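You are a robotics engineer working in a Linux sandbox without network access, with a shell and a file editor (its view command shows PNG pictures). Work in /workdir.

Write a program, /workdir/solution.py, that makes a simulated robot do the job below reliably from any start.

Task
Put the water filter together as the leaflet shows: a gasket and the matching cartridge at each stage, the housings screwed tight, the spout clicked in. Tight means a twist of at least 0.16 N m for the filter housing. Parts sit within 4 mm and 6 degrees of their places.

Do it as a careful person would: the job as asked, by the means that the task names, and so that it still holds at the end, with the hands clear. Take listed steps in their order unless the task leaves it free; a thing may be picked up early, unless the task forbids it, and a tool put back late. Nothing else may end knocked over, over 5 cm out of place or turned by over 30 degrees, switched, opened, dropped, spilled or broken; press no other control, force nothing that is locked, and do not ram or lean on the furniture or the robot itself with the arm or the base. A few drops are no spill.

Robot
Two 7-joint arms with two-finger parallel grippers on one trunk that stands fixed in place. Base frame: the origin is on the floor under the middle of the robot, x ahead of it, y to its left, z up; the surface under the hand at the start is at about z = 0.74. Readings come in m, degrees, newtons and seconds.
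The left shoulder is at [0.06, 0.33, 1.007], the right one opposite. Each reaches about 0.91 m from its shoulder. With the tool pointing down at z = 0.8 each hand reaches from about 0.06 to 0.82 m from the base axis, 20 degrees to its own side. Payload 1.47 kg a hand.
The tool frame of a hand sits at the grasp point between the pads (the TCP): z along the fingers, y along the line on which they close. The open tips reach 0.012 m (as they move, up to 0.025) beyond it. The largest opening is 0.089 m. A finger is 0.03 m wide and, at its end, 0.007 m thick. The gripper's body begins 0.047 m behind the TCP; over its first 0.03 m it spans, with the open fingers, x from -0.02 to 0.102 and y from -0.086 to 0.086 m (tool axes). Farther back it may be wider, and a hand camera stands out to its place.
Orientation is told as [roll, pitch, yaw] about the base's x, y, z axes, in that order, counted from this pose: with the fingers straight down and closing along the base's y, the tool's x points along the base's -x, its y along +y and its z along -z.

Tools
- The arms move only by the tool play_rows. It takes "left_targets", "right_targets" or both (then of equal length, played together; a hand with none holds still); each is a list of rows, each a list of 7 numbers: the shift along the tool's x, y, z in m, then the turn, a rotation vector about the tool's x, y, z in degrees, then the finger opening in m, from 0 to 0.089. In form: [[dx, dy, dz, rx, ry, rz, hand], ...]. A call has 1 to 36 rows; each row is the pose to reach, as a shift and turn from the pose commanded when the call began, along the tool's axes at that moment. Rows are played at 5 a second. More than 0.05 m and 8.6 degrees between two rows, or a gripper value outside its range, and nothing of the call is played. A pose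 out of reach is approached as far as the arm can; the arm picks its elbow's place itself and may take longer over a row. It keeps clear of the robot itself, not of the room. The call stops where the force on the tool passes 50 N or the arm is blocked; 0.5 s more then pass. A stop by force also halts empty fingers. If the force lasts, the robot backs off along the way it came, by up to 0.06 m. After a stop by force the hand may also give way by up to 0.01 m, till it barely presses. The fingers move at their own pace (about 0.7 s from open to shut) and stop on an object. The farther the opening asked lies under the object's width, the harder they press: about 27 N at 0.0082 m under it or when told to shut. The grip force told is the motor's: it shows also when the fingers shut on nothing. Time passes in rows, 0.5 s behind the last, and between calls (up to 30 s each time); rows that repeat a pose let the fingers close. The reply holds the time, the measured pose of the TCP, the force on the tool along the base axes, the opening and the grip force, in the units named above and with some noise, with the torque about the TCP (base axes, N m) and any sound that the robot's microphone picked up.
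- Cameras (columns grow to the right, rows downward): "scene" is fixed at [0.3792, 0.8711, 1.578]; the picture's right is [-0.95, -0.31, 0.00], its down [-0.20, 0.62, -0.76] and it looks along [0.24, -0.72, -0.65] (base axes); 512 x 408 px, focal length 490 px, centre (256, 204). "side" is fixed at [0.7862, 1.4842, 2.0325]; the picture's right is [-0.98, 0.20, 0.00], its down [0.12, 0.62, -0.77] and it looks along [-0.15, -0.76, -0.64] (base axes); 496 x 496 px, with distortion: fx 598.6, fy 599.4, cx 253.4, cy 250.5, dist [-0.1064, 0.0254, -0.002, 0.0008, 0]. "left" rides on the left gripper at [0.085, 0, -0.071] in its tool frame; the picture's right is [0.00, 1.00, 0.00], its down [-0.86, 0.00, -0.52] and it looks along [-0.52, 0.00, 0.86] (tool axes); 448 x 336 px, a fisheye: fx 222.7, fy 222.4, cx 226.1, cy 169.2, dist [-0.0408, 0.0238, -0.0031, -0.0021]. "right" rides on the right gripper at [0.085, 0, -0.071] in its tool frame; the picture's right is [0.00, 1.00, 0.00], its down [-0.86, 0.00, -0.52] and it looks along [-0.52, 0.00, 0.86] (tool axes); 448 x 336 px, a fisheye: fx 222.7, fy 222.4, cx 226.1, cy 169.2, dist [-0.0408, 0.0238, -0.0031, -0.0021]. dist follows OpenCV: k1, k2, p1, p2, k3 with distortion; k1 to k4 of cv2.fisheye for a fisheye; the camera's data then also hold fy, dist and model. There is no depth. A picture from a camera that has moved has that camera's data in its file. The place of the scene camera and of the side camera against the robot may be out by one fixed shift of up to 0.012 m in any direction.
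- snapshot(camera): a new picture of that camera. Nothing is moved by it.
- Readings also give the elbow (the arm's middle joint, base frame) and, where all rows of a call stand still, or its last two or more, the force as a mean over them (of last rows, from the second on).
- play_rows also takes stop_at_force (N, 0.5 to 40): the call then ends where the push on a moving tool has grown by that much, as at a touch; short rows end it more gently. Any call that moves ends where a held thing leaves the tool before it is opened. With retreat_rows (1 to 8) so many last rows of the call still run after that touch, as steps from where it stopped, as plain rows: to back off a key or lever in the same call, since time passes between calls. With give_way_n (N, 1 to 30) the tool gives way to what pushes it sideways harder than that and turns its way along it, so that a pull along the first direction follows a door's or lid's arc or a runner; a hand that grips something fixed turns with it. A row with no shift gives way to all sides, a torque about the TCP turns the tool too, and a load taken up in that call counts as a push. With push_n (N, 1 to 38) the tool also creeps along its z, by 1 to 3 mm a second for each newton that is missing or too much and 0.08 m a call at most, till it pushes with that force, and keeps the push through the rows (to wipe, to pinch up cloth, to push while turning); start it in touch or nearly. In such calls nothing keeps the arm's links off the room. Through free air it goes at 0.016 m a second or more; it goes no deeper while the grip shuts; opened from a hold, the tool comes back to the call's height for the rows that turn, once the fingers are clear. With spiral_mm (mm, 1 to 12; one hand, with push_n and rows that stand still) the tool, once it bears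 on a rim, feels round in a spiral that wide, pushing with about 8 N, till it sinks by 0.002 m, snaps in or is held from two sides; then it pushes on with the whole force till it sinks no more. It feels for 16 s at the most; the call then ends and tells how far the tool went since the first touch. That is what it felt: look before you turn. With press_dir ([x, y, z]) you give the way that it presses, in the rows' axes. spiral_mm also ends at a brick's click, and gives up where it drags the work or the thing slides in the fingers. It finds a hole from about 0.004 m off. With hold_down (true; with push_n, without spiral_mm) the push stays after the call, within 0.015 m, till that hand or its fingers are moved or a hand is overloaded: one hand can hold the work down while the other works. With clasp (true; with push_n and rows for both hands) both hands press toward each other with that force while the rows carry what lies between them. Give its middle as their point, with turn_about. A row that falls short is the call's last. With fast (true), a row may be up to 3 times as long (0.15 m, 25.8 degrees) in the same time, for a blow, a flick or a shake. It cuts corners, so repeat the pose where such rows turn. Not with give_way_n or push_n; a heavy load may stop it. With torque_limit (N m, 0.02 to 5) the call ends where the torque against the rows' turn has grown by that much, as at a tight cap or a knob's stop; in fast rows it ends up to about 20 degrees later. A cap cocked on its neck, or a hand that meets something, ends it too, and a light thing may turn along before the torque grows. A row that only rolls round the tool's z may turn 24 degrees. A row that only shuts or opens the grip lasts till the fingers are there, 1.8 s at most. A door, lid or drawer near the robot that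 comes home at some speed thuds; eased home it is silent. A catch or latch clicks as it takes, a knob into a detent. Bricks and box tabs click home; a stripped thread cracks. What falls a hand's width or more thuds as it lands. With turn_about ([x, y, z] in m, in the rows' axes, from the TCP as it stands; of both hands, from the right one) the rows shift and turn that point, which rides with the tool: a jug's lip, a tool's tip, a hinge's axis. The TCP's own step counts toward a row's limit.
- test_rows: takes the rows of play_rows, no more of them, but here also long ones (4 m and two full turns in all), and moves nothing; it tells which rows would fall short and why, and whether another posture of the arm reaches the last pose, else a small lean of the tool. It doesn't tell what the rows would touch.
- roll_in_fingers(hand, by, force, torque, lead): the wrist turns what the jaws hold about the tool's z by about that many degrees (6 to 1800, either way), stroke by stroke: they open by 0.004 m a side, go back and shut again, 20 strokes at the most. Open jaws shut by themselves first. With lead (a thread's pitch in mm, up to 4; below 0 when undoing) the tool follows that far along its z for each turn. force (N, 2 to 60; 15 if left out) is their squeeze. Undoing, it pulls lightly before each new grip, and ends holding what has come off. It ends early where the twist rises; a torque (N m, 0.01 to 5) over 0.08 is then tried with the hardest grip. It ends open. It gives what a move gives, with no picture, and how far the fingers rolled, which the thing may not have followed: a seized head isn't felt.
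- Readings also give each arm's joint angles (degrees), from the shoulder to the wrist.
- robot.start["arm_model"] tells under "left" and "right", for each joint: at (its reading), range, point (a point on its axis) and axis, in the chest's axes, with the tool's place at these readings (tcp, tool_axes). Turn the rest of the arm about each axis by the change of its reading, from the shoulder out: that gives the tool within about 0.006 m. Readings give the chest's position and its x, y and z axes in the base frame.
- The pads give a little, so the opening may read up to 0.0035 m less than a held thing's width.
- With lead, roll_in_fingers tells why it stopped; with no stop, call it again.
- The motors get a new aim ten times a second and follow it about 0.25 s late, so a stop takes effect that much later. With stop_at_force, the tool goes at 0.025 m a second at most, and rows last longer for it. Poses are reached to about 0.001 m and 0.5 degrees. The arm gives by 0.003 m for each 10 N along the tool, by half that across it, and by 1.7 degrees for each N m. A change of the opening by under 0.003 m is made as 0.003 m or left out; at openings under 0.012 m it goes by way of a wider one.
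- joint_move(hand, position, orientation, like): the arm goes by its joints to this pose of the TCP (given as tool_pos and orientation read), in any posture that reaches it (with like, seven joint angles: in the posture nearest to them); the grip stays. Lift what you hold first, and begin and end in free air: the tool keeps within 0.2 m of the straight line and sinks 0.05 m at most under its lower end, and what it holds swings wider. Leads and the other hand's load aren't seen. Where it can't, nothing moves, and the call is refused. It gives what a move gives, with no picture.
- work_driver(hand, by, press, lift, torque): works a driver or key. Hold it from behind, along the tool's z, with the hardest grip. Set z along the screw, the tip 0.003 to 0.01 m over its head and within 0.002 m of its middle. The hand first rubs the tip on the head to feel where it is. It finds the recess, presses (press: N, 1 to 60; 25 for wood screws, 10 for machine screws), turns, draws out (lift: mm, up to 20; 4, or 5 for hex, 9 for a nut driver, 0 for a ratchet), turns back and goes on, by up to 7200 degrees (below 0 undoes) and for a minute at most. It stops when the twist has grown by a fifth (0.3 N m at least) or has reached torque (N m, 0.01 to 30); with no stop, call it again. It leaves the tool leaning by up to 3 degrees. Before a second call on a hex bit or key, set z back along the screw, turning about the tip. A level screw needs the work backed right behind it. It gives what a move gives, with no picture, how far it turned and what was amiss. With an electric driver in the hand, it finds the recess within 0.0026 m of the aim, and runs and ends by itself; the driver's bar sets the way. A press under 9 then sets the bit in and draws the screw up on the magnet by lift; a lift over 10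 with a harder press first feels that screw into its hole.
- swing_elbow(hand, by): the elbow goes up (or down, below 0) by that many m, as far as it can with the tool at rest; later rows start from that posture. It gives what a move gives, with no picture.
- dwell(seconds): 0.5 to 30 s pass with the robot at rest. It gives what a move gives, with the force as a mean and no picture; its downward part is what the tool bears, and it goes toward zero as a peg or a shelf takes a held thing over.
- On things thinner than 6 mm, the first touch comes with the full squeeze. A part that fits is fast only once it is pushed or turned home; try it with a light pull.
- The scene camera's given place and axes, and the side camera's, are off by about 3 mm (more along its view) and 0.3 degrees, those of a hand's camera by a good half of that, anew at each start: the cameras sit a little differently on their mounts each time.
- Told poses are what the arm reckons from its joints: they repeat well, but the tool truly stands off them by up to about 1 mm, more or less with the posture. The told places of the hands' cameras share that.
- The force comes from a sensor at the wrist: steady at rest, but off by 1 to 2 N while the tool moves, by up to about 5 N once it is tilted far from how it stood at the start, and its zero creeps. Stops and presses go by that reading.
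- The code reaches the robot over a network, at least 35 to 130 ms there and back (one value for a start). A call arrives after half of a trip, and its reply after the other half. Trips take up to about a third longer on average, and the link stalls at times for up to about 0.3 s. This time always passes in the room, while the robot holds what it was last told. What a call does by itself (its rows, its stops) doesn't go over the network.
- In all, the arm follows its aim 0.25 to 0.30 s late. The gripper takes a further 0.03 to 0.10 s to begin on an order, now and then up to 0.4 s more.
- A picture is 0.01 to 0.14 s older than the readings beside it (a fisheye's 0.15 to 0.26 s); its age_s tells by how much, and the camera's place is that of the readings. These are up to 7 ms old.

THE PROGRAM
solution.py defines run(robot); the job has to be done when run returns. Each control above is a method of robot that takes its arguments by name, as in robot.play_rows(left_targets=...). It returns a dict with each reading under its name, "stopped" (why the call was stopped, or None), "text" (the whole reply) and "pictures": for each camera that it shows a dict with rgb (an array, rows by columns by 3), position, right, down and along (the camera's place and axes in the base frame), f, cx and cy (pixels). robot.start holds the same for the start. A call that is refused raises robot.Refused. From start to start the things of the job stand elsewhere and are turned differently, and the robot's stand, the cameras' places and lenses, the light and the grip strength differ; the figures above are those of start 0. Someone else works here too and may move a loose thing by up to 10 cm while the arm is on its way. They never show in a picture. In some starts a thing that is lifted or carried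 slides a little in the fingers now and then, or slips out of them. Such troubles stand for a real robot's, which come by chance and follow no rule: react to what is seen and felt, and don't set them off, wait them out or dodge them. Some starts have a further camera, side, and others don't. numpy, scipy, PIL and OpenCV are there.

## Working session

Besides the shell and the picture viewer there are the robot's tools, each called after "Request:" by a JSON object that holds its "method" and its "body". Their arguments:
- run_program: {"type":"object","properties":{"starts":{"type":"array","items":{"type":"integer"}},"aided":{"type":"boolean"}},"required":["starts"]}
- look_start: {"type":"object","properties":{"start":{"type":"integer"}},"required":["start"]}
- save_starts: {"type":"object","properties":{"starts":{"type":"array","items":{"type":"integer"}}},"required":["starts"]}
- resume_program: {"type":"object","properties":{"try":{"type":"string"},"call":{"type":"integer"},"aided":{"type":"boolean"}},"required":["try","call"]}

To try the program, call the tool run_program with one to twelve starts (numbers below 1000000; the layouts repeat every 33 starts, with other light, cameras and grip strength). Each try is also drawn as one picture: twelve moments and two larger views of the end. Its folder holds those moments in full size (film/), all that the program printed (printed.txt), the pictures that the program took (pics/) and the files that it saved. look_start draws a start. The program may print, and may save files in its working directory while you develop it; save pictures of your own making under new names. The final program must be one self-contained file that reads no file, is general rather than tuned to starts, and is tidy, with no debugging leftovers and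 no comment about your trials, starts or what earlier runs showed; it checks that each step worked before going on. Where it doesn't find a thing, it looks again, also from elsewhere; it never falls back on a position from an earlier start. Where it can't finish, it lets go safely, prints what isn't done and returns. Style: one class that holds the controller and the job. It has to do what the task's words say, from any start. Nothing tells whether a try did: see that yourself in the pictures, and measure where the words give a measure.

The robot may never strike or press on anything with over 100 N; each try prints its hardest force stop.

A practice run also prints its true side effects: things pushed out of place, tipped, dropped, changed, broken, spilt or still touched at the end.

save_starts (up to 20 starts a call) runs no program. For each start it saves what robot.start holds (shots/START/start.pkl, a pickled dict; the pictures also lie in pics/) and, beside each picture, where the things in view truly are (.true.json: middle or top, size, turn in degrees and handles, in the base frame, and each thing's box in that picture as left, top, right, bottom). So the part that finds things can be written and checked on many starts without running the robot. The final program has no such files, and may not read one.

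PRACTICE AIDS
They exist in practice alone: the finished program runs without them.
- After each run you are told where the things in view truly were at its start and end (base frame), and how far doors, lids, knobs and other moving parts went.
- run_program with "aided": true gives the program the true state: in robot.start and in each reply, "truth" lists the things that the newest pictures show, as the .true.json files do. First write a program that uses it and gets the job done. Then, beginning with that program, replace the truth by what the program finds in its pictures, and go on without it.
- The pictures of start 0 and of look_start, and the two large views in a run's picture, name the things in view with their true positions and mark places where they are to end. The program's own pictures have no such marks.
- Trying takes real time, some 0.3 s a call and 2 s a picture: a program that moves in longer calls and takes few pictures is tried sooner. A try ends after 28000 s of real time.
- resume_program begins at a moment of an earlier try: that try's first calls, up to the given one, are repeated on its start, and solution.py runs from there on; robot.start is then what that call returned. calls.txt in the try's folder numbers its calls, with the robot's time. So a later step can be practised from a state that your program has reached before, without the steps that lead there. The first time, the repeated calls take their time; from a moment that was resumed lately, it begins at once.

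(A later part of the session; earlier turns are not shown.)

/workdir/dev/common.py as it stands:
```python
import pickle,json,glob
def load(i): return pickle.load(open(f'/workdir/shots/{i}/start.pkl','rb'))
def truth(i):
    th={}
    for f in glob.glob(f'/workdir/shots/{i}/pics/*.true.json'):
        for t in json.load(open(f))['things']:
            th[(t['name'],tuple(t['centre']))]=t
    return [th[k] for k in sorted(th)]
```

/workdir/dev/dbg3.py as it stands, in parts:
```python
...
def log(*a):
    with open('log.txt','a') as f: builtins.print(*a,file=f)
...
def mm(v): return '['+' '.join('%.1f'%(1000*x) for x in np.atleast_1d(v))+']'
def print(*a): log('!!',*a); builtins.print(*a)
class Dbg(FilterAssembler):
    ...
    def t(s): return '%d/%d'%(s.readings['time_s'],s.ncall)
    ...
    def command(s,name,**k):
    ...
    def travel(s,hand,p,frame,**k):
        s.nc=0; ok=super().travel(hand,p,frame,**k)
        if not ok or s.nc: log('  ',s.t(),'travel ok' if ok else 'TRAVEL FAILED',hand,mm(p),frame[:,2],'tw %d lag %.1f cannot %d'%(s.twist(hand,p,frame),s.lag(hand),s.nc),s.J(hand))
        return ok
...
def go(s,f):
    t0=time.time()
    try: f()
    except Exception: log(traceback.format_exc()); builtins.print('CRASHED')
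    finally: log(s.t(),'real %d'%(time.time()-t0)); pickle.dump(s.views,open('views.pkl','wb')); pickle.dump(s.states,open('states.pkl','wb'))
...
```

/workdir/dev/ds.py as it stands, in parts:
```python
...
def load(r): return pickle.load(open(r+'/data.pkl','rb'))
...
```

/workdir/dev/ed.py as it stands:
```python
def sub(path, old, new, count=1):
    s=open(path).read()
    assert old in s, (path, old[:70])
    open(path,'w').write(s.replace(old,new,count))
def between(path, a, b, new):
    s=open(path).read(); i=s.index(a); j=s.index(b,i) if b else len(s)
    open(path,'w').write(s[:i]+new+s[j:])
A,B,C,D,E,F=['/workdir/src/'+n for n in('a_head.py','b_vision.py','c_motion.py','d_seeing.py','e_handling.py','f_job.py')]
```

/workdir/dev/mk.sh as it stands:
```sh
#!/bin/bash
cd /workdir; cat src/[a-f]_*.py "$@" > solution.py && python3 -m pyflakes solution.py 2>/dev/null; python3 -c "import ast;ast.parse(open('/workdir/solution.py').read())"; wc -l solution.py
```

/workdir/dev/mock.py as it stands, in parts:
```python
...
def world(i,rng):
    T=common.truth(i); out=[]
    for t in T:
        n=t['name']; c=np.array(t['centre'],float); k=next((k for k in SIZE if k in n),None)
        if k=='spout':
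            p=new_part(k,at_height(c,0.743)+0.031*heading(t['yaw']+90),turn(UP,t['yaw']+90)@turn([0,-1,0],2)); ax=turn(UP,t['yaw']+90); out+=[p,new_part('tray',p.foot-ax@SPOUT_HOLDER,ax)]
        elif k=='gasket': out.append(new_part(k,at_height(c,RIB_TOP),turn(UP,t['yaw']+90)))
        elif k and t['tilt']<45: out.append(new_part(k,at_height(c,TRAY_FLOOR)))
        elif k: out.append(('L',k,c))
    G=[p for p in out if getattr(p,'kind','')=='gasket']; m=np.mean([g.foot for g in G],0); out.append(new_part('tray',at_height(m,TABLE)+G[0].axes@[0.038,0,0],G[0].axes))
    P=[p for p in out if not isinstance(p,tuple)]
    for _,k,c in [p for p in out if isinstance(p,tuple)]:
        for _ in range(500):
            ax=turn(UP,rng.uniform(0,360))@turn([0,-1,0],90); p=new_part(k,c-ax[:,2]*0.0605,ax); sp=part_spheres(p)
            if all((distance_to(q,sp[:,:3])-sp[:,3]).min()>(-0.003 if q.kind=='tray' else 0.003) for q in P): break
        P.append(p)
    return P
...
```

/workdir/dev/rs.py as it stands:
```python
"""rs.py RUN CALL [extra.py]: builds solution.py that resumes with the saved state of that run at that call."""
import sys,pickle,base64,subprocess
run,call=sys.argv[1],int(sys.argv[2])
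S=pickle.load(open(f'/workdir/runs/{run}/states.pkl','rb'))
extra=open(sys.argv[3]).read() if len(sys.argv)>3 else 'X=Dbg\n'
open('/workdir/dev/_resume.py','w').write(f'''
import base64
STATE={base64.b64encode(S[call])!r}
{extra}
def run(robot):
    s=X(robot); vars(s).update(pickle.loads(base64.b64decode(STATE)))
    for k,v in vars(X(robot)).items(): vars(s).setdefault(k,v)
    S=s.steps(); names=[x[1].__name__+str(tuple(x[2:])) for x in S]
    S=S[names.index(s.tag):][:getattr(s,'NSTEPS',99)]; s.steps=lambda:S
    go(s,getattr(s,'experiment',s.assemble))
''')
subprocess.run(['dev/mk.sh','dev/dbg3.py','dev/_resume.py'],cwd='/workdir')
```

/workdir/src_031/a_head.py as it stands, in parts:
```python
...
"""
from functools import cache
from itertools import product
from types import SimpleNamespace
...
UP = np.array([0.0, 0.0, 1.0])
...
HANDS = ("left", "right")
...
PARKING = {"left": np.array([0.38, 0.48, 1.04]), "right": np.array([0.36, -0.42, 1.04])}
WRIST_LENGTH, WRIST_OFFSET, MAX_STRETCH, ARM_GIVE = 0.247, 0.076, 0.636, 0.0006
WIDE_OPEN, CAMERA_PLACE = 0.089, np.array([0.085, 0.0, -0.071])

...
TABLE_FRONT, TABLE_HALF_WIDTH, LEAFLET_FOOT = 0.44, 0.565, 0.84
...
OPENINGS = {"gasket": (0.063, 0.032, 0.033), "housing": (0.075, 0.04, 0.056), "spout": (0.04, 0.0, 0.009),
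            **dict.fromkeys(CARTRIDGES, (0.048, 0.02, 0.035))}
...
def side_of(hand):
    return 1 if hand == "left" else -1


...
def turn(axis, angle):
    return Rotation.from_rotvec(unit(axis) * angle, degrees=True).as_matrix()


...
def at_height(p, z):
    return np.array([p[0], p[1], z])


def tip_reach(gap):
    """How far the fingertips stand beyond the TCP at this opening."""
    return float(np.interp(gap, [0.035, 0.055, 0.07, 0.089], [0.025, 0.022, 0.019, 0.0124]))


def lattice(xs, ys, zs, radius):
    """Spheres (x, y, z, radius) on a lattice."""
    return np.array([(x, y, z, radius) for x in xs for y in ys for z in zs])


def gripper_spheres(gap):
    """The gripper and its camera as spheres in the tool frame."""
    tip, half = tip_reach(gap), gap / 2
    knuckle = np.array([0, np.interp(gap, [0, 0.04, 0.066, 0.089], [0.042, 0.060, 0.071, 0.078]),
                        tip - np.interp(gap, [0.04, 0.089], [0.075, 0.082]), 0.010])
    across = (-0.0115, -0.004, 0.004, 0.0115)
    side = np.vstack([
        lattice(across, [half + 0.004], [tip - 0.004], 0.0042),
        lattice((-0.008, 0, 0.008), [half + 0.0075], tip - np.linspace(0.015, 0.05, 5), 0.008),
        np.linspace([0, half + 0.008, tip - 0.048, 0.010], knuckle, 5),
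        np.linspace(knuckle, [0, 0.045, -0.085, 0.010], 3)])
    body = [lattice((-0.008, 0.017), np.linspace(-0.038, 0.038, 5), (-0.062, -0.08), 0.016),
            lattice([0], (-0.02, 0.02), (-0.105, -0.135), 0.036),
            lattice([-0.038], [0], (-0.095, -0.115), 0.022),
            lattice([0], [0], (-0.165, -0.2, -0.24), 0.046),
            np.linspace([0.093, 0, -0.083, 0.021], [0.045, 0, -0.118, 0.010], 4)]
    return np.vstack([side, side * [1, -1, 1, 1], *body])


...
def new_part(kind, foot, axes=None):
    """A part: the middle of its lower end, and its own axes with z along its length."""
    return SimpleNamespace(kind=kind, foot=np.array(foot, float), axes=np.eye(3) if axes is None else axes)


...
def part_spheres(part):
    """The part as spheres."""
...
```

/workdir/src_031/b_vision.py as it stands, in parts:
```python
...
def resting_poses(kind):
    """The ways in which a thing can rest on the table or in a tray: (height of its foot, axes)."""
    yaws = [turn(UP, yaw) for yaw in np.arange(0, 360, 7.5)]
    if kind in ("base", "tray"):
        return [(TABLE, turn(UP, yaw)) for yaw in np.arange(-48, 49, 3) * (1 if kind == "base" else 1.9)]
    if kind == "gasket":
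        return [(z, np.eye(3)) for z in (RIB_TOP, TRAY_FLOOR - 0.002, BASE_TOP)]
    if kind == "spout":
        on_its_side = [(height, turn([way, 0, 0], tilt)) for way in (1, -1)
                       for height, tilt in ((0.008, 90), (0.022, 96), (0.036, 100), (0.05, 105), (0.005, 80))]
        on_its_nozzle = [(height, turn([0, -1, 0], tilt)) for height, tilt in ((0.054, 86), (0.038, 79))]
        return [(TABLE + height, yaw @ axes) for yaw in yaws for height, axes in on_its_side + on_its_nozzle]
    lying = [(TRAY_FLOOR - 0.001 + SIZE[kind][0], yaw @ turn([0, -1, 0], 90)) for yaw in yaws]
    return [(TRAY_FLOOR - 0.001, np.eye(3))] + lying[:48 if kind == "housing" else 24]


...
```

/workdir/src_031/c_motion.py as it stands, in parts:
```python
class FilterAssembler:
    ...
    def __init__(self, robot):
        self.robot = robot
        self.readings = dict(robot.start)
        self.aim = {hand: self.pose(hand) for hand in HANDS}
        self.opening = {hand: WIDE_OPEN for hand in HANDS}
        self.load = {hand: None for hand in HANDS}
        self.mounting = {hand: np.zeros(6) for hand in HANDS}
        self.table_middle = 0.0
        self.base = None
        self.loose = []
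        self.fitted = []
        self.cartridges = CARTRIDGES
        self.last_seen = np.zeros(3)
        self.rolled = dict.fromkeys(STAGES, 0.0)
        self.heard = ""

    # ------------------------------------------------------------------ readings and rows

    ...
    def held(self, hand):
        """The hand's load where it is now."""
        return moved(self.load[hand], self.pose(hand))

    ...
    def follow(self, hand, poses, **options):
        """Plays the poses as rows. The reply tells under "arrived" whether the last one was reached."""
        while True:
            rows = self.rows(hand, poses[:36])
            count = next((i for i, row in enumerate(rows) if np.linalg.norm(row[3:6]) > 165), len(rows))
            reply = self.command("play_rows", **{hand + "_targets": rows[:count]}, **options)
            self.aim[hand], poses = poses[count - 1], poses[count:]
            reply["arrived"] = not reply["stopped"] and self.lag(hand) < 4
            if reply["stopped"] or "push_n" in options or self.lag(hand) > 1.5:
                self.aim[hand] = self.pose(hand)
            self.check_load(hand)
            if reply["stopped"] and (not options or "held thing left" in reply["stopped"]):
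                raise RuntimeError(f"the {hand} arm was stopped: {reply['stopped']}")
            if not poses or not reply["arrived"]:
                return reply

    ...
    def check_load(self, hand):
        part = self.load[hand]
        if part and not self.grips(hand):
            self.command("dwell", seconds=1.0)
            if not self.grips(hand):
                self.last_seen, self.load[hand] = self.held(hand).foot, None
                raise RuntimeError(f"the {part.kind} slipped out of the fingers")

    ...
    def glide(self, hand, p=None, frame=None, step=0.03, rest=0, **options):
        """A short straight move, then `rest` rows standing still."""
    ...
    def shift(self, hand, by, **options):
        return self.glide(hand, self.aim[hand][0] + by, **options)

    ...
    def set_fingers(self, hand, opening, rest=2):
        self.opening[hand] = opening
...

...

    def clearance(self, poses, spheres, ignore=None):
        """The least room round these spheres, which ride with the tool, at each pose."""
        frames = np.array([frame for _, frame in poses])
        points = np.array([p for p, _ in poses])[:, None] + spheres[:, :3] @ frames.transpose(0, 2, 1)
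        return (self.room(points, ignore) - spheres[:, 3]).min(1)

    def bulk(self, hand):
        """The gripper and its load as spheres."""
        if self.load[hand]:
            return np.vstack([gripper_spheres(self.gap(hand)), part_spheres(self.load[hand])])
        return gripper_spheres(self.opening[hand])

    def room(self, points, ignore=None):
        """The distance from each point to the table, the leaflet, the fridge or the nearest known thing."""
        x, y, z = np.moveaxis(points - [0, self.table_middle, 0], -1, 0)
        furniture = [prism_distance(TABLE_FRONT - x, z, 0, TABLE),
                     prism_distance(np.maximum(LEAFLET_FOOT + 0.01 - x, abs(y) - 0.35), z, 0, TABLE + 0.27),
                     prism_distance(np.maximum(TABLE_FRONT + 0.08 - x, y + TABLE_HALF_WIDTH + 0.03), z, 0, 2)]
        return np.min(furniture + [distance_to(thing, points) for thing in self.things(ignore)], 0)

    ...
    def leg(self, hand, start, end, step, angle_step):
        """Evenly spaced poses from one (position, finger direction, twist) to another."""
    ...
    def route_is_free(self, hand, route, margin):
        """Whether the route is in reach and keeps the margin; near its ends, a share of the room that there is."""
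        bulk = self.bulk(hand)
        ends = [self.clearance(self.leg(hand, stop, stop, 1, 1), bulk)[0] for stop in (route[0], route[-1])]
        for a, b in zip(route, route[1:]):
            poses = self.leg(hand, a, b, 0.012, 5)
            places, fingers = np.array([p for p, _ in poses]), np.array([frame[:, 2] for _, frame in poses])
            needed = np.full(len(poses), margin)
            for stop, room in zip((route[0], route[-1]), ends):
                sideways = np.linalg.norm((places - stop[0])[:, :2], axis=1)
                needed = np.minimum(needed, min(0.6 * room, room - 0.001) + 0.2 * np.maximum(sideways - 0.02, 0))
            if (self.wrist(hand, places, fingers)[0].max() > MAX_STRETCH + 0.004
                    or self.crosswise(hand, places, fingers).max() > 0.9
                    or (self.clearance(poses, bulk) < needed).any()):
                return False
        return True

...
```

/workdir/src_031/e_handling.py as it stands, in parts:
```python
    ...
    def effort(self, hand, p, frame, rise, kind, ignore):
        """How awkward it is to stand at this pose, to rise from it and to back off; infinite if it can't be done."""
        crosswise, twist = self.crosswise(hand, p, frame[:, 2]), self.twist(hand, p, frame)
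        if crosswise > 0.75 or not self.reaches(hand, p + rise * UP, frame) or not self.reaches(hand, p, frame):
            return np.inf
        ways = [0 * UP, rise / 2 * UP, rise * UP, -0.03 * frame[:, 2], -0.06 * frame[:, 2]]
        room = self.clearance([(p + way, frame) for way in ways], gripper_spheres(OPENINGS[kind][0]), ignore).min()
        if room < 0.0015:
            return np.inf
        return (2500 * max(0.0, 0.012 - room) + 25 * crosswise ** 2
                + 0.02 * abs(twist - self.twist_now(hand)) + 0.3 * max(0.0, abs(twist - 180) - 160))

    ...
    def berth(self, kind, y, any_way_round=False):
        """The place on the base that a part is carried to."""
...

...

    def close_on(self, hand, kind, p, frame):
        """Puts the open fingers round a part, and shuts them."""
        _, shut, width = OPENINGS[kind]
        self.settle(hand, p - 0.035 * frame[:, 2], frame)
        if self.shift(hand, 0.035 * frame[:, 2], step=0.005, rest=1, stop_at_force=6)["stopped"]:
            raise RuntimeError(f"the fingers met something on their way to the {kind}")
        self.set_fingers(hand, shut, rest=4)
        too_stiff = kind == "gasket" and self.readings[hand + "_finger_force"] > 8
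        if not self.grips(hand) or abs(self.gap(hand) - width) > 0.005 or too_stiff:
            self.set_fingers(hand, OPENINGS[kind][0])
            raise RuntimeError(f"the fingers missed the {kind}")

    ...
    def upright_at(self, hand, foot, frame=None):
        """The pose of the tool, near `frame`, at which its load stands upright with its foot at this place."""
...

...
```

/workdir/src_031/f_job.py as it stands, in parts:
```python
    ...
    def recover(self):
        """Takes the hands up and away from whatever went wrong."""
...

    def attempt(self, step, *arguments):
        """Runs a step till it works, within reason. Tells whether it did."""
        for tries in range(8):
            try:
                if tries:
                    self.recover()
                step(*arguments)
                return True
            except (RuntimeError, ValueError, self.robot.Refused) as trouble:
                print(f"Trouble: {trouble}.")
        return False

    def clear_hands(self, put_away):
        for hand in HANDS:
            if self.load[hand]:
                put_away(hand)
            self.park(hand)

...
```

```bash
cd /workdir/dev; (python3 mock.py "range(0,33,2)" > /tmp/m0a.txt & python3 mock.py "range(1,33,2)" > /tmp/m0b.txt; wait); cat /tmp/m0a.txt /tmp/m0b.txt | grep -v "put together" | sort -n | cut -c1-200
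```

```text
0 [] t 666 cpu 7 gL:4 gL:0 gL:0 mL:10 cL:10 sL:10 hR:18 hL:0 hR:10 hL:0 hR:0 hR:0 sR:2
1 [63] t 685 cpu 6 gL:8 gL:0 gL:0 mL:10 cL:0 sL:0 hR:18 hL:0 hR:10 hL:0 hR:21 RELAY(75) hR:0 hR:0 sR:2
2 [-86] t 705 cpu 13 gL:0 gL:0 gL:0 mL:10 cL:0 sL:0 hR:0 RELAY(0) hL:0 hL:0 hR:18 hL:0 x hR:21 RELAY(75) hL:0 hL:0 sR:2
3 [91] t 711 cpu 8 gL:0 gL:0 gL:0 mL:0 cL:0 sL:0 hR:10 RELAY(10) hL:0 hL:0 hR:18 hL:0 hR:15 RELAY(90) hL:0 hL:0 sR:2
4 [112] t 701 cpu 13 gL:0 gL:0 gL:0 mL:0 cL:0 sL:0 hR:10 RELAY(10) hL:0 hL:0 hR:18 hL:0 hR:15 RELAY(75) hL:0 hL:0 sR:2
5 [110] t 681 cpu 5 gL:4 gL:0 gL:0 mL:10 cL:0 sL:0 hR:18 hL:0 hR:10 hL:0 hR:21 RELAY(75) hR:0 hR:0 sR:2
6 [] t 657 cpu 8 gL:4 gL:0 gL:0 mL:10 cL:10 sL:10 hR:18 hL:0 hR:10 hL:0 hR:0 hR:0 sR:2
7 [] t 655 cpu 5 gL:4 gL:0 gL:0 mL:10 cL:0 sL:0 hR:18 hL:0 hR:10 hL:0 hR:10 hR:0 sR:2
8 [] t 673 cpu 13 gL:0 gL:0 gL:0 mL:10 cL:0 sL:0 hR:10 RELAY(10) hL:0 hL:0 hR:18 hL:0 hR:10 hL:0 sR:2
9 [-5] t 681 cpu 8 gL:0 gL:0 gL:0 mL:10 cL:0 sL:10 hR:25 hL:0 hR:18 hL:0 hR:0 RELAY(89) hR:10 hR:0 sR:2
10 [] t 651 cpu 8 gL:4 gL:0 gL:0 mL:10 cL:0 sL:0 hR:18 hL:0 hR:10 hL:0 hR:0 hR:0 sR:2
11 [] t 652 cpu 5 gL:0 gL:0 gL:0 mL:10 cL:0 sL:0 hR:25 hL:0 hR:18 hL:0 hR:10 hR:0 sR:2
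12 [] t 649 cpu 9 gL:8 gL:0 gL:0 mL:18 cL:0 sL:0 hR:10 hL:0 hR:0 hR:0 hR:0 hR:0 sR:2
13 [-14, -98] t 715 cpu 6 gL:4 gL:0 gL:0 mL:10 cL:0 sL:0 hR:18 hL:0 hR:0 RELAY(89) hR:10 hL:0 hR:0 RELAY(89) hR:0 hR:0 sR:2
14 [] t 661 cpu 6 gL:4 gL:0 gL:0 mL:10 cL:0 sL:0 hR:18 hL:0 hR:10 hL:0 hR:10 hR:0 sR:2
15 [] t 681 cpu 7 gL:0 gL:0 gL:0 mL:0 cL:0 sL:0 hR:10 RELAY(10) hL:0 hL:0 hR:18 hL:0 hR:10 hL:0 sR:2
16 [] t 652 cpu 5 gL:0 gL:0 gL:0 mL:0 cL:0 sL:0 hR:25 hL:0 hR:18 hL:0 hR:10 hR:0 sR:2
17 [] t 644 cpu 4 gL:16 gL:4 gL:0 mL:18 cL:10 sL:0 hR:10 hL:0 hR:0 hR:0 hR:10 hR:0 sR:2
18 [145] t 681 cpu 6 gL:8 gL:0 gL:0 mL:18 cL:0 sL:0 hR:10 hL:0 hR:0 hR:0 hR:15 RELAY(75) hR:0 hR:0 sR:2
19 [] t 653 cpu 7 gL:0 gL:0 gL:0 mL:10 cL:0 sL:0 hR:25 hL:0 hR:18 hL:0 hR:10 hR:0 sR:2
20 [] t 663 cpu 5 gL:4 gL:0 gL:0 mL:10 cL:0 sL:0 hR:18 hL:0 hR:10 hL:0 hR:10 hR:0 sR:2
21 [38] t 689 cpu 8 gL:4 gL:0 gL:0 mL:10 cL:0 sL:0 hR:18 hL:0 hR:10 hL:0 hR:0 RELAY(89) hR:0 hR:0 sR:2
22 [61] t 681 cpu 7 gL:4 gL:0 gL:0 mL:10 cL:0 sL:10 hR:18 hL:0 hR:10 hL:0 hR:15 RELAY(90) hR:0 hR:0 sR:2
23 [152] t 676 cpu 8 gL:4 gL:0 gL:0 mL:10 cL:10 sL:0 hR:18 hL:0 hR:10 hL:0 hR:21 RELAY(75) hR:0 hR:0 sR:2
24 [] t 654 cpu 5 gL:4 gL:0 gL:0 mL:10 cL:0 sL:10 hR:18 hL:0 hR:10 hL:0 hR:0 hR:0 sR:2
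25 [-30] t 672 cpu 8 gL:4 gL:0 gL:0 mL:10 cL:0 sL:0 hR:18 hL:0 hR:10 hL:0 hR:21 RELAY(75) hR:0 hR:0 sR:2
26 [57] t 694 cpu 7 gL:4 gL:0 gL:0 mL:10 cL:10 sL:10 hR:18 hL:0 hR:10 hL:0 hR:0 RELAY(89) hR:0 hR:0 sR:2
27 [75] t 674 cpu 8 gL:4 gL:0 gL:0 mL:10 cL:0 sL:0 hR:18 hL:0 hR:10 hL:0 hR:33 RELAY(60) hR:0 hR:0 sR:2
28 [-71, -166] t 712 cpu 11 gL:4 gL:0 gL:0 mL:10 cL:0 sL:0 hR:18 hL:0 hR:46 RELAY(45) hR:10 hL:0 hR:46 RELAY(45) hR:0 hR:0 sR:2
29 [-38] t 679 cpu 9 gL:4 gL:0 gL:0 mL:10 cL:10 sL:0 hR:18 hL:0 hR:10 hL:0 hR:0 RELAY(89) hR:0 hR:0 sR:2
30 [9, 136] t 705 cpu 10 gL:4 gL:0 gL:0 mL:10 cL:0 sL:0 hR:18 hL:0 hL:46 RELAY(45) hL:10 hL:0 hR:15 RELAY(90) hR:0 hR:0 sR:2
31 [118] t 689 cpu 7 gL:16 gL:4 gL:0 mL:18 cL:10 sL:0 hR:10 hL:0 hR:0 hR:0 hR:15 RELAY(75) hR:0 hR:0 sR:2
32 [49] t 669 cpu 10 gL:8 gL:0 gL:0 mL:18 cL:0 sL:0 hR:10 hL:0 hR:10 hR:0 hR:15 RELAY(90) hR:0 hR:0 sR:2<string>:607: UserWarning: Gimbal lock detected. Setting third angle to zero since it is not possible to uniquely determine all angles.
<string>:607: UserWarning: Gimbal lock detected. Setting third angle to zero since it is not possible to uniquely determine all angles.
```

```bash
cd /workdir/dev; python3 - <<'E'
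from ed import *
sub(A,'''WRIST_LENGTH, WRIST_OFFSET, MAX_STRETCH, ARM_GIVE = 0.247, 0.076, 0.636, 0.0006
''','''WRIST_LENGTH, WRIST_OFFSET, WRIST_BULGE, WRIST_RADIUS = 0.247, 0.076, 0.07, 0.045
MAX_STRETCH, ARM_GIVE = 0.636, 0.0006
''')
sub(A,'lattice([0], [0], (-0.165, -0.2, -0.24), 0.046),','lattice([0], [0], (-0.165, -0.2, -0.24, -0.275), WRIST_RADIUS),')
between(C,'    def clearance(self','    def bulk(','''    def clearance(self, hand, poses, spheres, ignore=None):
        """The least room at each pose round these spheres, which ride with the tool, and round the wrist joint."""
        places, frames = (np.array(column) for column in zip(*poses))
        fingers = frames[:, :, 2]
        inward = self.wrist(hand, places, fingers)[1]
        joint = places - WRIST_LENGTH * fingers + WRIST_OFFSET * inward
        wrist = np.stack([joint, joint + WRIST_BULGE * side_of(hand) * np.cross(fingers, inward)], 1)
        points = np.hstack([places[:, None] + spheres[:, :3] @ frames.transpose(0, 2, 1), wrist])
        return (self.room(points, ignore) - np.r_[spheres[:, 3], WRIST_RADIUS, WRIST_RADIUS]).min(1)

''')
sub(C,'np.maximum(TABLE_FRONT + 0.08 - x, y + TABLE_HALF_WIDTH + 0.03)','np.maximum(TABLE_FRONT + 0.07 - x, y + TABLE_HALF_WIDTH + 0.01)')
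sub(C,'''        ends = [self.clearance(self.leg(hand, stop, stop, 1, 1), bulk)[0] for stop in (route[0], route[-1])]
''','''        ends = [self.clearance(hand, self.leg(hand, stop, stop, 1, 1), bulk)[0] for stop in (route[0], route[-1])]
        if ends[1] < 0:
            return False
''')
sub(C,'self.clearance(poses, bulk) < needed','self.clearance(hand, poses, bulk) < needed')
sub(E,'''        ways = [0 * UP, rise / 2 * UP, rise * UP, -0.03 * frame[:, 2], -0.06 * frame[:, 2]]
        room = self.clearance([(p + way, frame) for way in ways], gripper_spheres(OPENINGS[kind][0]), ignore).min()
''','''        poses = [(p + way, frame) for way in (0, rise / 2 * UP, rise * UP, -0.03 * frame[:, 2], -0.06 * frame[:, 2])]
        room = self.clearance(hand, poses, gripper_spheres(OPENINGS[kind][0]), ignore).min()
''')
sub('mock.py',"out.append(('L',k,c))","out.append(('L',k,c,t['yaw']))")
sub('mock.py',"for _,k,c in [p","for _,k,c,yaw in [p")
sub('mock.py',"ax=turn(UP,rng.uniform(0,360))@turn([0,-1,0],90); p=new_part(k,c-ax[:,2]*0.0605,ax); sp=part_spheres(p)\n            if all(","ax=turn(UP,rng.uniform(0,360) if len(sys.argv)>2 else yaw)@turn([0,-1,0],90); p=new_part(k,c-ax[:,2]*0.0605,ax); sp=part_spheres(p)\n            if len(sys.argv)<3 or all(")
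E
cat > mk2.sh <<'E'
#!/bin/bash
cd /workdir/dev; (python3 -W ignore mock.py "list($1)[::2]" $2 > /tmp/m0a.txt & python3 -W ignore mock.py "list($1)[1::2]" $2 > /tmp/m0b.txt; wait); cat /tmp/m0a.txt /tmp/m0b.txt | grep -v "put together" | cut -c1-220
E
chmod +x mk2.sh; ./mk2.sh "range(33)"; grep -h "housing OK 3" ../runs/031_start164/log.txt
```

```text
0 [] t 667 cpu 7 gL:4 gL:0 gL:0 mL:10 cL:10 sL:10 hR:18 hL:0 hR:10 hL:0 hR:0 hR:0 sR:2
2 [84] t 710 cpu 12 gL:0 gL:0 gL:0 mL:10 cL:0 sL:0 hR:0 RELAY(0) hL:0 hL:0 hR:18 hL:0 hR:33 RELAY(60) hL:0 hL:0 sR:2
4 [-8] t 696 cpu 11 gL:0 gL:0 gL:0 mL:0 cL:0 sL:0 hR:10 RELAY(10) hL:0 hL:0 hR:18 hL:0 hR:15 RELAY(90) hL:0 hL:0 sR:2
6 [] t 657 cpu 7 gL:4 gL:0 gL:0 mL:10 cL:10 sL:10 hR:18 hL:0 hR:10 hL:0 hR:0 hR:0 sR:2
8 [] t 676 cpu 8 gL:0 gL:0 gL:0 mL:10 cL:0 sL:0 hR:10 RELAY(10) hL:0 hL:0 hR:18 hL:0 hR:10 hL:0 sR:2
10 [] t 651 cpu 5 gL:4 gL:0 gL:0 mL:10 cL:0 sL:0 hR:18 hL:0 hR:10 hL:0 hR:0 hR:0 sR:2
12 [] t 649 cpu 5 gL:8 gL:0 gL:0 mL:18 cL:0 sL:0 hR:10 hL:0 hR:0 hR:0 hR:0 hR:0 sR:2
14 [] t 661 cpu 5 gL:4 gL:0 gL:0 mL:10 cL:0 sL:0 hR:18 hL:0 hR:10 hL:0 hR:10 hR:0 sR:2
16 [] t 652 cpu 5 gL:0 gL:0 gL:0 mL:0 cL:0 sL:0 hR:25 hL:0 hR:18 hL:0 hR:10 hR:0 sR:2
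18 [179] t 681 cpu 6 gL:8 gL:0 gL:0 mL:18 cL:0 sL:0 hR:10 hL:0 hR:0 hR:0 hR:46 RELAY(45) hR:0 hR:0 sR:2
20 [] t 663 cpu 7 gL:4 gL:0 gL:0 mL:10 cL:0 sL:0 hR:18 hL:0 hR:10 hL:0 hR:10 hR:0 sR:2
22 [-162] t 677 cpu 8 gL:4 gL:0 gL:0 mL:10 cL:0 sL:10 hR:18 hL:0 hR:10 hL:0 hR:45 RELAY(45) hR:0 hR:0 sR:2
24 [] t 654 cpu 7 gL:4 gL:0 gL:0 mL:10 cL:0 sL:10 hR:18 hL:0 hR:10 hL:0 hR:0 hR:0 sR:2
26 [-2] t 697 cpu 8 gL:4 gL:0 gL:0 mL:10 cL:10 sL:10 hR:18 hL:0 hR:10 hL:0 hR:0 RELAY(89) hR:0 hR:0 sR:2
28 [4, -6] t 704 cpu 9 gL:4 gL:0 gL:0 mL:10 cL:0 sL:0 hR:18 hL:0 hR:15 RELAY(90) hR:10 hL:0 hR:15 RELAY(90) hR:0 hR:0 sR:2
30 [167, 120] t 715 cpu 8 gL:4 gL:0 gL:0 mL:10 cL:0 sL:0 hR:18 hL:0 hR:45 RELAY(45) hR:10 hL:0 hR:30 RELAY(60) hR:0 hR:0 sR:2
32 [-119] t 670 cpu 5 gL:8 gL:0 gL:0 mL:18 cL:0 sL:0 hR:10 hL:0 hR:10 hR:0 hR:15 RELAY(75) hR:0 hR:0 sR:2
1 [-177] t 684 cpu 11 gL:8 gL:0 gL:0 mL:10 cL:0 sL:0 hR:18 hL:0 hR:10 hL:0 hR:21 RELAY(75) hR:0 hR:0 sR:2
3 [80] t 714 cpu 15 gL:0 gL:0 gL:0 mL:0 cL:0 sL:0 hR:10 RELAY(10) hL:0 hL:0 hR:18 hL:0 hR:15 RELAY(90) hL:0 hL:0 sR:2
5 [165] t 679 cpu 10 gL:4 gL:0 gL:0 mL:10 cL:0 sL:0 hR:18 hL:0 hR:10 hL:0 hR:45 RELAY(45) hR:0 hR:0 sR:2
7 [] t 655 cpu 9 gL:4 gL:0 gL:0 mL:10 cL:0 sL:0 hR:18 hL:0 hR:10 hL:0 hR:10 hR:0 sR:2
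9 [11] t 681 cpu 10 gL:0 gL:0 gL:0 mL:10 cL:0 sL:10 hR:25 hL:0 hR:18 hL:0 hR:0 RELAY(89) hR:10 hR:0 sR:2
11 [] t 652 cpu 9 gL:0 gL:0 gL:0 mL:10 cL:0 sL:0 hR:25 hL:0 hR:18 hL:0 hR:10 hR:0 sR:2
13 [-5, 7] t 711 cpu 12 gL:4 gL:0 gL:0 mL:10 cL:0 sL:0 hR:18 hL:0 hR:0 RELAY(89) hR:10 hL:0 hR:0 RELAY(89) hR:0 hR:0 sR:2
15 [] t 684 cpu 14 gL:0 gL:0 gL:0 mL:0 cL:0 sL:0 hR:10 RELAY(10) hL:0 hL:0 hR:18 hL:0 hR:10 hL:0 sR:2
17 [] t 644 cpu 9 gL:16 gL:4 gL:0 mL:18 cL:10 sL:0 hR:10 hL:0 hR:0 hR:0 hR:10 hR:0 sR:2
19 [] t 653 cpu 9 gL:0 gL:0 gL:0 mL:10 cL:0 sL:0 hR:25 hL:0 hR:18 hL:0 hR:10 hR:0 sR:2
21 [37] t 689 cpu 10 gL:4 gL:0 gL:0 mL:10 cL:0 sL:0 hR:18 hL:0 hR:10 hL:0 hR:0 RELAY(89) hR:0 hR:0 sR:2
23 [-85] t 673 cpu 10 gL:4 gL:0 gL:0 mL:10 cL:10 sL:0 hR:18 hL:0 hR:10 hL:0 hR:15 RELAY(90) hR:0 hR:0 sR:2
25 [-179] t 680 cpu 10 gL:4 gL:0 gL:0 mL:10 cL:0 sL:0 hR:18 hL:0 hR:10 hL:0 hR:0 RELAY(89) hR:0 hR:0 sR:2
27 [-25] t 670 cpu 8 gL:4 gL:0 gL:0 mL:10 cL:0 sL:0 hR:18 hL:0 hR:10 hL:0 hR:0 RELAY(89) hR:0 hR:0 sR:2
29 [-165] t 675 cpu 5 gL:4 gL:0 gL:0 mL:10 cL:10 sL:0 hR:18 hL:0 hR:10 hL:0 hR:46 RELAY(45) hR:0 hR:0 sR:2
31 [148] t 686 cpu 5 gL:16 gL:4 gL:0 mL:18 cL:10 sL:0 hR:10 hL:0 hR:0 hR:0 hR:15 RELAY(75) hR:0 hR:0 sR:2
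     v17 housing OK 3 ev 0.99 0.86 0.53 sc 1.12 [756.9 -487.0 804.5] err [-0.1 1.0 0.5] tilt 0.0/0
     v17 housing OK 3 ev 0.99 0.81 0.57 sc 1.09 [745.7 -311.5 804.5] err [-0.3 0.5 0.5] tilt 0.0/0
     v17 housing OK 3 ev 0.99 0.75 0.43 sc 0.96 [694.4 -417.1 772.7] err [-0.6 -0.1 -0.3] tilt 89.3/90
```

```bash
cd /workdir/dev; python3 - <<'E'
from ed import *
sub(A,'from functools import cache\n','from contextlib import suppress\nfrom functools import cache\n')
sub(C,'''        self.heard = ""

''','''        self.setbacks = []
        self.heard = ""

''')
sub(E,'''        return (2500 * max(0.0, 0.012 - room) + 25 * crosswise ** 2
''','''        setbacks = sum(who == hand and np.linalg.norm(place - p) < 0.15 and np.trace(axes.T @ frame) > 2.8
                       for who, place, axes in self.setbacks)
        return (2500 * max(0.0, 0.012 - room) + 25 * crosswise ** 2 + 15 * setbacks
''')
sub(E,'''        self.set_fingers(hand, shut, rest=4)
        too_stiff''','''        if kind == "gasket":
            self.skim(hand, shut)
        self.set_fingers(hand, shut, rest=4)
        too_stiff''')
sub(E,'''    def close_on(self''','''    def skim(self, hand, shut):
        """Sets the fingertips down and shuts them along the surface; they reach out as they shut, so the hand rises."""
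        fingers, wide = self.aim[hand][1][:, 2], self.opening[hand]
        self.shift(hand, 0.007 * fingers, step=0.002, stop_at_force=3)
        tips = self.aim[hand][0] + tip_reach(wide) * fingers
        for opening in np.linspace(wide, shut, 5)[1:]:
            self.opening[hand] = opening
            self.glide(hand, tips - tip_reach(opening) * fingers, rest=1)

    def close_on(self''')
between(F,'    def attempt(','    def clear_hands','''    def attempt(self, step, *arguments):
        """Runs a step till it works, within reason, shunning the poses in which it failed. Tells whether it did."""
        troubles, self.setbacks = (RuntimeError, ValueError, self.robot.Refused), []
        for _ in range(10):
            try:
                step(*arguments)
                return True
            except troubles as trouble:
                print(f"Trouble: {trouble}.")
            self.setbacks += [(hand, *self.aim[hand]) for hand in HANDS]
            with suppress(*troubles):
                self.recover()
        return False

''')
E
cat lint.py | head -30; cd ..; python3 dev/lint.py; cat > dev/x3.py <<'E'
class X(Dbg):
    NSTEPS=3
E
python3 dev/rs.py 031_start178 59 dev/x3.py
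```

```text
import ast,builtins,sys,symtable,re
src=open('/workdir/solution.py').read()
top=symtable.symtable(src,'s','exec')
defined={s.get_name() for s in top.get_symbols() if s.is_assigned() or s.is_imported() or s.is_namespace()}
def walk(t):
    for s in t.get_symbols():
        if s.is_global() and s.is_referenced() and s.get_name() not in defined and not hasattr(builtins,s.get_name()): print('undefined',s.get_name(),'in',t.get_name())
    for c in t.get_children(): walk(c)
walk(top)
tree=ast.parse(src)
for n in sorted(defined):
    if len(re.findall(r'\b'+n+r'\b',src))<2: print('unused',n)
cls=[n for n in tree.body if isinstance(n,ast.ClassDef)][0]
meths={f.name for f in cls.body if isinstance(f,ast.FunctionDef)}
attrs={n.attr for n in ast.walk(cls) if isinstance(n,ast.Attribute) and isinstance(n.value,ast.Name) and n.value.id=='self' and isinstance(n.ctx,ast.Store)}
used={n.attr for n in ast.walk(cls) if isinstance(n,ast.Attribute) and isinstance(n.value,ast.Name) and n.value.id=='self' and isinstance(n.ctx,ast.Load)}
print('no such',used-meths-attrs,'unused',(meths|attrs)-used-{'__init__','assemble'})
for f in ast.walk(tree):
    if isinstance(f,ast.FunctionDef):
        st={n.id for n in ast.walk(f) if isinstance(n,ast.Name) and isinstance(n.ctx,ast.Store)}|{a.arg for a in f.args.args}
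        ld={n.id for n in ast.walk(f) if isinstance(n,ast.Name) and isinstance(n.ctx,ast.Load)}
        u=st-ld-{'_','self'}
        if u and f.lineno<cls.end_lineno: print('unused local',f.name,u)
print('long lines',[i+1 for i,l in enumerate(src.split('\n')[:cls.end_lineno]) if len(l)>120].__len__())
unused re
no such set() unused set()
long lines 0
1634 solution.py
```

Request:
{"method": "resume_program", "body": {"try": "031_start178", "call": 59, "aided": true}}

```text
start 178: the program ran to its end; ended at 86 s after 0 calls; force stops 0; side effects: none; picture: runs/034_start178/film.png
truly, at the start (base frame, m): rubber gasket middle [0.663, 0.404, 0.755], turned -90.0 degrees; sediment cartridge middle [0.734, 0.283, 0.791], turned -45.0 degrees; rubber gasket middle [0.663, 0.316, 0.755], turned -90.0 degrees; carbon cartridge middle [0.747, 0.228, 0.791], turned -90.0 degrees; rubber gasket middle [0.663, 0.228, 0.755], turned -90.0 degrees; mineral cartridge middle [0.747, 0.404, 0.791], turned -90.0 degrees; filter housing middle [0.726, -0.231, 0.773], turned -173.0 degrees; filter housing middle [0.737, -0.33, 0.804], turned -91.0 degrees; filter housing middle [0.692, -0.432, 0.773], turned 175.0 degrees; gooseneck spout middle [0.628, -0.284, 0.837], turned -91.0 degrees
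truly, at the end (base frame, m): rubber gasket middle [0.663, 0.404, 0.755], turned -90.0 degrees; sediment cartridge middle [0.734, 0.283, 0.791], turned -45.0 degrees; rubber gasket middle [0.663, 0.316, 0.755], turned -90.0 degrees; carbon cartridge middle [0.747, 0.228, 0.791], turned -90.0 degrees; rubber gasket middle [0.663, 0.228, 0.755], turned -90.0 degrees; mineral cartridge middle [0.747, 0.404, 0.791], turned -90.0 degrees; filter housing middle [0.726, -0.231, 0.773], turned -173.0 degrees; filter housing middle [0.737, -0.33, 0.804], turned -91.0 degrees; filter housing middle [0.692, -0.432, 0.773], turned 175.0 degrees; gooseneck spout middle [0.628, -0.284, 0.837], turned -91.0 degrees; filter base middle [0.645, -0.012, 0.772], turned -90.0 degrees; parts tray middle [0.705, 0.316, 0.746], turned -90.0 degrees; leaflet middle [0.948, 0.066, 0.873], turned -88.0 degrees; parts tray middle [0.707, -0.33, 0.759], turned -91.0 degrees
CRASHED
```

```bash
cd /workdir; cat runs/034_start178/log.txt | tail -20
```

```text
86/59 fit_gasket(2,) cpu 0
Traceback (most recent call last):
  File "solution.py", line 1618, in go
    try: f()
         ~^^
  File "solution.py", line 1543, in assemble
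    while steps and self.attempt(*steps[0][1:]):
                    ~~~~~~~~~~~~^^^^^^^^^^^^^^^
  File "solution.py", line 1600, in attempt
    s.states[s.ncall]=pickle.dumps({k:v for k,v in vars(s).items() if k not in('robot','views','states','readings','truth')})
                      ~~~~~~~~~~~~^^^^^^^^^^^^^^^^^^^^^^^^^^^^^^^^^^^^^^^^^^^^^^^^^^^^^^^^^^^^^^^^^^^^^^^^^^^^^^^^^^^^^^^^^^^
AttributeError: Can't get local object 'run.<locals>.<lambda>'

86/59 real 0
```

```bash
cd /workdir; sed -i "s/not in('robot','views','states','readings','truth')/not in('robot','views','states','readings','truth','steps')/" dev/dbg3.py; python3 dev/rs.py 031_start178 59 dev/x3.py
```

```text
1634 solution.py
```

Request:
{"method": "resume_program", "body": {"try": "031_start178", "call": 59, "aided": true}}

```text
start 178: the program ran to its end; ended at 282 s after 149 calls; force stops 0; side effects: none; picture: runs/035_start178/film.png
truly, at the start (base frame, m): rubber gasket middle [0.663, 0.404, 0.755], turned -90.0 degrees; sediment cartridge middle [0.734, 0.283, 0.791], turned -45.0 degrees; rubber gasket middle [0.663, 0.316, 0.755], turned -90.0 degrees; carbon cartridge middle [0.747, 0.228, 0.791], turned -90.0 degrees; rubber gasket middle [0.663, 0.228, 0.755], turned -90.0 degrees; mineral cartridge middle [0.747, 0.404, 0.791], turned -90.0 degrees; filter housing middle [0.726, -0.231, 0.773], turned -173.0 degrees; filter housing middle [0.737, -0.33, 0.804], turned -91.0 degrees; filter housing middle [0.692, -0.432, 0.773], turned 175.0 degrees; gooseneck spout middle [0.628, -0.284, 0.837], turned -91.0 degrees
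truly, at the end (base frame, m): rubber gasket middle [0.646, 0.106, 0.775], turned -90.0 degrees; sediment cartridge middle [0.734, 0.284, 0.791], turned -45.0 degrees; rubber gasket middle [0.644, 0.018, 0.775], turned -120.0 degrees; carbon cartridge middle [0.747, 0.229, 0.791], turned -90.0 degrees; rubber gasket middle [0.645, -0.07, 0.775], turned -105.0 degrees; mineral cartridge middle [0.747, 0.405, 0.791], turned -90.0 degrees; filter housing middle [0.726, -0.231, 0.773], turned -173.0 degrees; filter housing middle [0.737, -0.33, 0.804], turned -91.0 degrees; filter housing middle [0.692, -0.432, 0.773], turned 175.0 degrees; gooseneck spout middle [0.628, -0.284, 0.837], turned -91.0 degrees
Trouble: the left arm was stopped: stopped in row 2 (left hand): the held thing left the tool; the commanded pose is now the measured one.
The water filter is put together.
```

```bash
cd /workdir; cat runs/035_start178/log.txt | cut -c1-220
```

```text
86/59 fit_gasket(2,) cpu 0
     v0 gasket OK 1 ev 0.99 0.80 0.99 sc 1.30 [662.5 226.7 755.0] err [-0.5 -1.3 -0.0] tilt 0.0/0
     v1 gasket OK 1 ev 0.99 0.85 0.99 sc 1.34 [662.8 226.6 755.0] err [-0.2 -1.4 0.0] tilt 0.0/0
   106/77 grip left gasket lean 4 twist 9 gap 0.032 2.2 miss [-0.2 -0.2 -0.8] Fz 3.3
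     v2 base OK 1 ev 0.74 0.89 0.62 sc 1.19 [644.9 -14.0 740.0] err [-0.1 -2.0 0.0] tilt 0.0/0 yaw -0.3/0.0
   119/85 lower to [798.0] got [644.5 -72.3 797.2] F [-0.1, -0.1, 0.1] gap 0.0524 20.1 lean 4 twist 19
       fit_load v3 3 5 score 1.32 err [-0.4 -1.9 -0.2] tilt 1.1/0
     in hand change True [-0.3 -0.4 -3.3] [ 0.  -1.3 -0. ]
   128/92 lower to [783.1] got [644.3 -71.6 782.5] F [-0.2, 0.1, 0.2] gap 0.0548 19.9 lean 2 twist 19
     v4 gasket OK 1 ev 0.68 0.89 0.79 sc 1.28 [644.3 -71.5 775.0] err [-0.7 -1.5 -0.0] tilt 1.6/0
132/95 fit_gasket(1,) cpu 2
     v5 gasket OK 1 ev 0.99 0.94 0.99 sc 1.44 [663.0 314.9 755.0] err [-0.0 -1.1 -0.0] tilt 0.0/0
     v6 gasket OK 1 ev 0.99 0.87 0.99 sc 1.37 [662.8 315.4 755.0] err [-0.2 -0.6 0.0] tilt 0.0/0
   156/114 grip left gasket lean 0 twist 181 gap 0.0316 3.6 miss [0.5 0.5 -0.8] Fz 4.4
     v7 base OK 1 ev 0.65 0.90 0.94 sc 1.37 [643.5 -13.2 740.0] err [-1.5 -1.2 0.0] tilt 0.0/0 yaw -0.3/0.0
   173/124 lower to [798.3] got [643.5 17.4 798.2] F [-0.1, 0.1, 0.3] gap 0.0544 20.2 lean 0 twist 178
       fit_load v8 3 5 score 1.34 err [-1.1 -1.6 0.5] tilt 1.2/0
     in hand change True [-0.5 0.4 -3.3] [-0.1 -0.7  0. ]
   182/131 lower to [783.7] got [643.8 16.9 784.0] F [0.2, 0.0, 0.0] gap 0.0548 19.9 lean 0 twist 178
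     v9 gasket OK 1 ev 0.73 0.98 0.77 sc 1.36 [643.2 17.1 775.5] err [-0.8 -0.9 0.5] tilt 1.5/0
185/134 fit_gasket(0,) cpu 3
     v10 gasket OK 1 ev 0.99 0.81 0.99 sc 1.31 [662.6 403.9 755.0] err [-0.4 -1.1 -0.0] tilt 0.0/0
     v11 gasket OK 1 ev 0.99 0.85 0.99 sc 1.34 [663.2 404.0 755.0] err [0.2 -1.0 0.0] tilt 0.0/0
   207/151 play_rows STOP stopped in row 2 (left hand): the held thing left the tool; the commanded pose is now the measured one
   207/151 grip left gasket lean 0 twist 352 gap 0.0392 1.8 miss [0.4 -0.4 -1.3] Fz 1.0
!! Trouble: the left arm was stopped: stopped in row 2 (left hand): the held thing left the tool; the commanded pose is now the measured one.
     v13 gasket NO 2 ev 0.66 0.37 0.00 sc 0.37 [644.1 104.1 779.8] err [0.1 86.1 4.8] tilt 14.2/0
   223/160 scan (0.35,) {}
     v16 tray OK 3 ev 0.94 0.92 0.95 sc 1.40 [704.8 315.3 740.0] err [-0.2 -1.7 0.0] tilt 0.0/0 yaw -0.3/0.0
     v16 sediment OK 3 ev 0.99 0.92 0.75 sc 1.29 [733.8 282.4 791.5] err [-0.2 -1.6 0.5] tilt 0.0/0
     v16 carbon OK 3 ev 0.99 0.91 0.70 sc 1.26 [746.3 227.3 791.5] err [-0.7 -1.7 0.5] tilt 0.0/0
     v16 mineral OK 3 ev 0.99 0.91 0.88 sc 1.35 [747.2 403.3 791.5] err [0.2 -1.7 0.5] tilt 0.0/0
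     v16 gasket OK 3 ev 0.99 0.77 0.99 sc 1.26 [663.7 403.2 755.0] err [0.7 -0.8 -0.0] tilt 0.0/0
     v17 gasket OK 1 ev 0.99 0.84 0.99 sc 1.33 [663.3 402.6 755.0] err [0.3 -1.4 -0.0] tilt 0.0/0
     v18 gasket OK 1 ev 0.99 0.85 0.99 sc 1.34 [662.9 403.7 755.0] err [-0.1 -0.3 0.0] tilt 0.0/0
   252/187 grip left gasket lean 0 twist 352 gap 0.032 2.7 miss [0.2 -0.8 -0.1] Fz 2.7
     v19 base OK 1 ev 0.74 0.97 0.92 sc 1.43 [644.5 -13.2 740.0] err [-0.5 -1.2 0.0] tilt 0.0/0 yaw -0.1/0.0
   267/197 lower to [798.2] got [644.9 104.8 798.4] F [0.1, 0.2, 0.1] gap 0.0548 20.3 lean 0 twist 20
       fit_load v20 3 5 score 1.41 err [-0.9 -1.7 0.3] tilt 0.7/0
     in hand change True [0.7 -0.5 0.1] [ 0.  -0.5 -0. ]
   274/203 lower to [780.3] got [644.7 104.8 784.5] F [-0.3, 0.1, 0.1] gap 0.0548 20.0 lean 0 twist 20
     v21 gasket OK 1 ev 0.71 0.96 0.76 sc 1.34 [645.2 104.8 775.5] err [-0.8 -1.2 0.5] tilt 2.2/0
278/206 clear_hands(<bound method Dbg.set_down of <<run_path>.X object at 0x7f341b679400>>,) cpu 7
!! The water filter is put together.
281/208 real 270
```

```bash
cd /workdir/dev; python3 - <<'E'
from ed import *
sub(C,'''(not options or "held thing left" in reply["stopped"])''','''(not options or self.load[hand] and "held thing left" in reply["stopped"])''')
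sub(E,'''self.glide(hand, tips - tip_reach(opening) * fingers, rest=1)''','''self.glide(hand, tips - tip_reach(opening) * fingers, rest=1, stop_at_force=15)''')
E
cat > x4.py <<'E'

class X(Dbg):
    n=0; drops=0
    def fit_gasket(s,i):
        return super().fit_gasket(i)
    def attempt(s,step,*a):
        s.drops=0; return super().attempt(step,*a)
    def hover(s,hand,berth,*a):
        if berth.kind=='gasket' and not s.drops:
            s.drops=1; s.n+=1
            rng=np.random.default_rng(int(abs(s.robot.start['pictures']['left']['f']*1e3))+s.n)
            src=s.held(hand).foot; goal=at_height(berth.foot,berth.hover); u=rng.uniform(0.1,0.95)
            p=at_height(src+(goal-src)*u+rng.uniform(-1,1,3)*[0.03,0.02,0],0.835+rng.uniform(0,0.03))
            if s.travel(hand,*s.upright_at(hand,p)):
                log('   DROP at',mm(s.held(hand).foot)); s.opening[hand]=0.063; s.glide(hand,rest=3)
                s.command('dwell',seconds=1.0); s.check_load(hand)
        return super().hover(hand,berth,*a)
    def steps(s): return super().steps()[:4]
def run(robot):
    s=X(robot); go(s,s.assemble)
E
./mk.sh dev/dbg3.py dev/x4.py; python3 lint.py
```

```text
1642 solution.py
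unused re
no such set() unused set()
long lines 0
```

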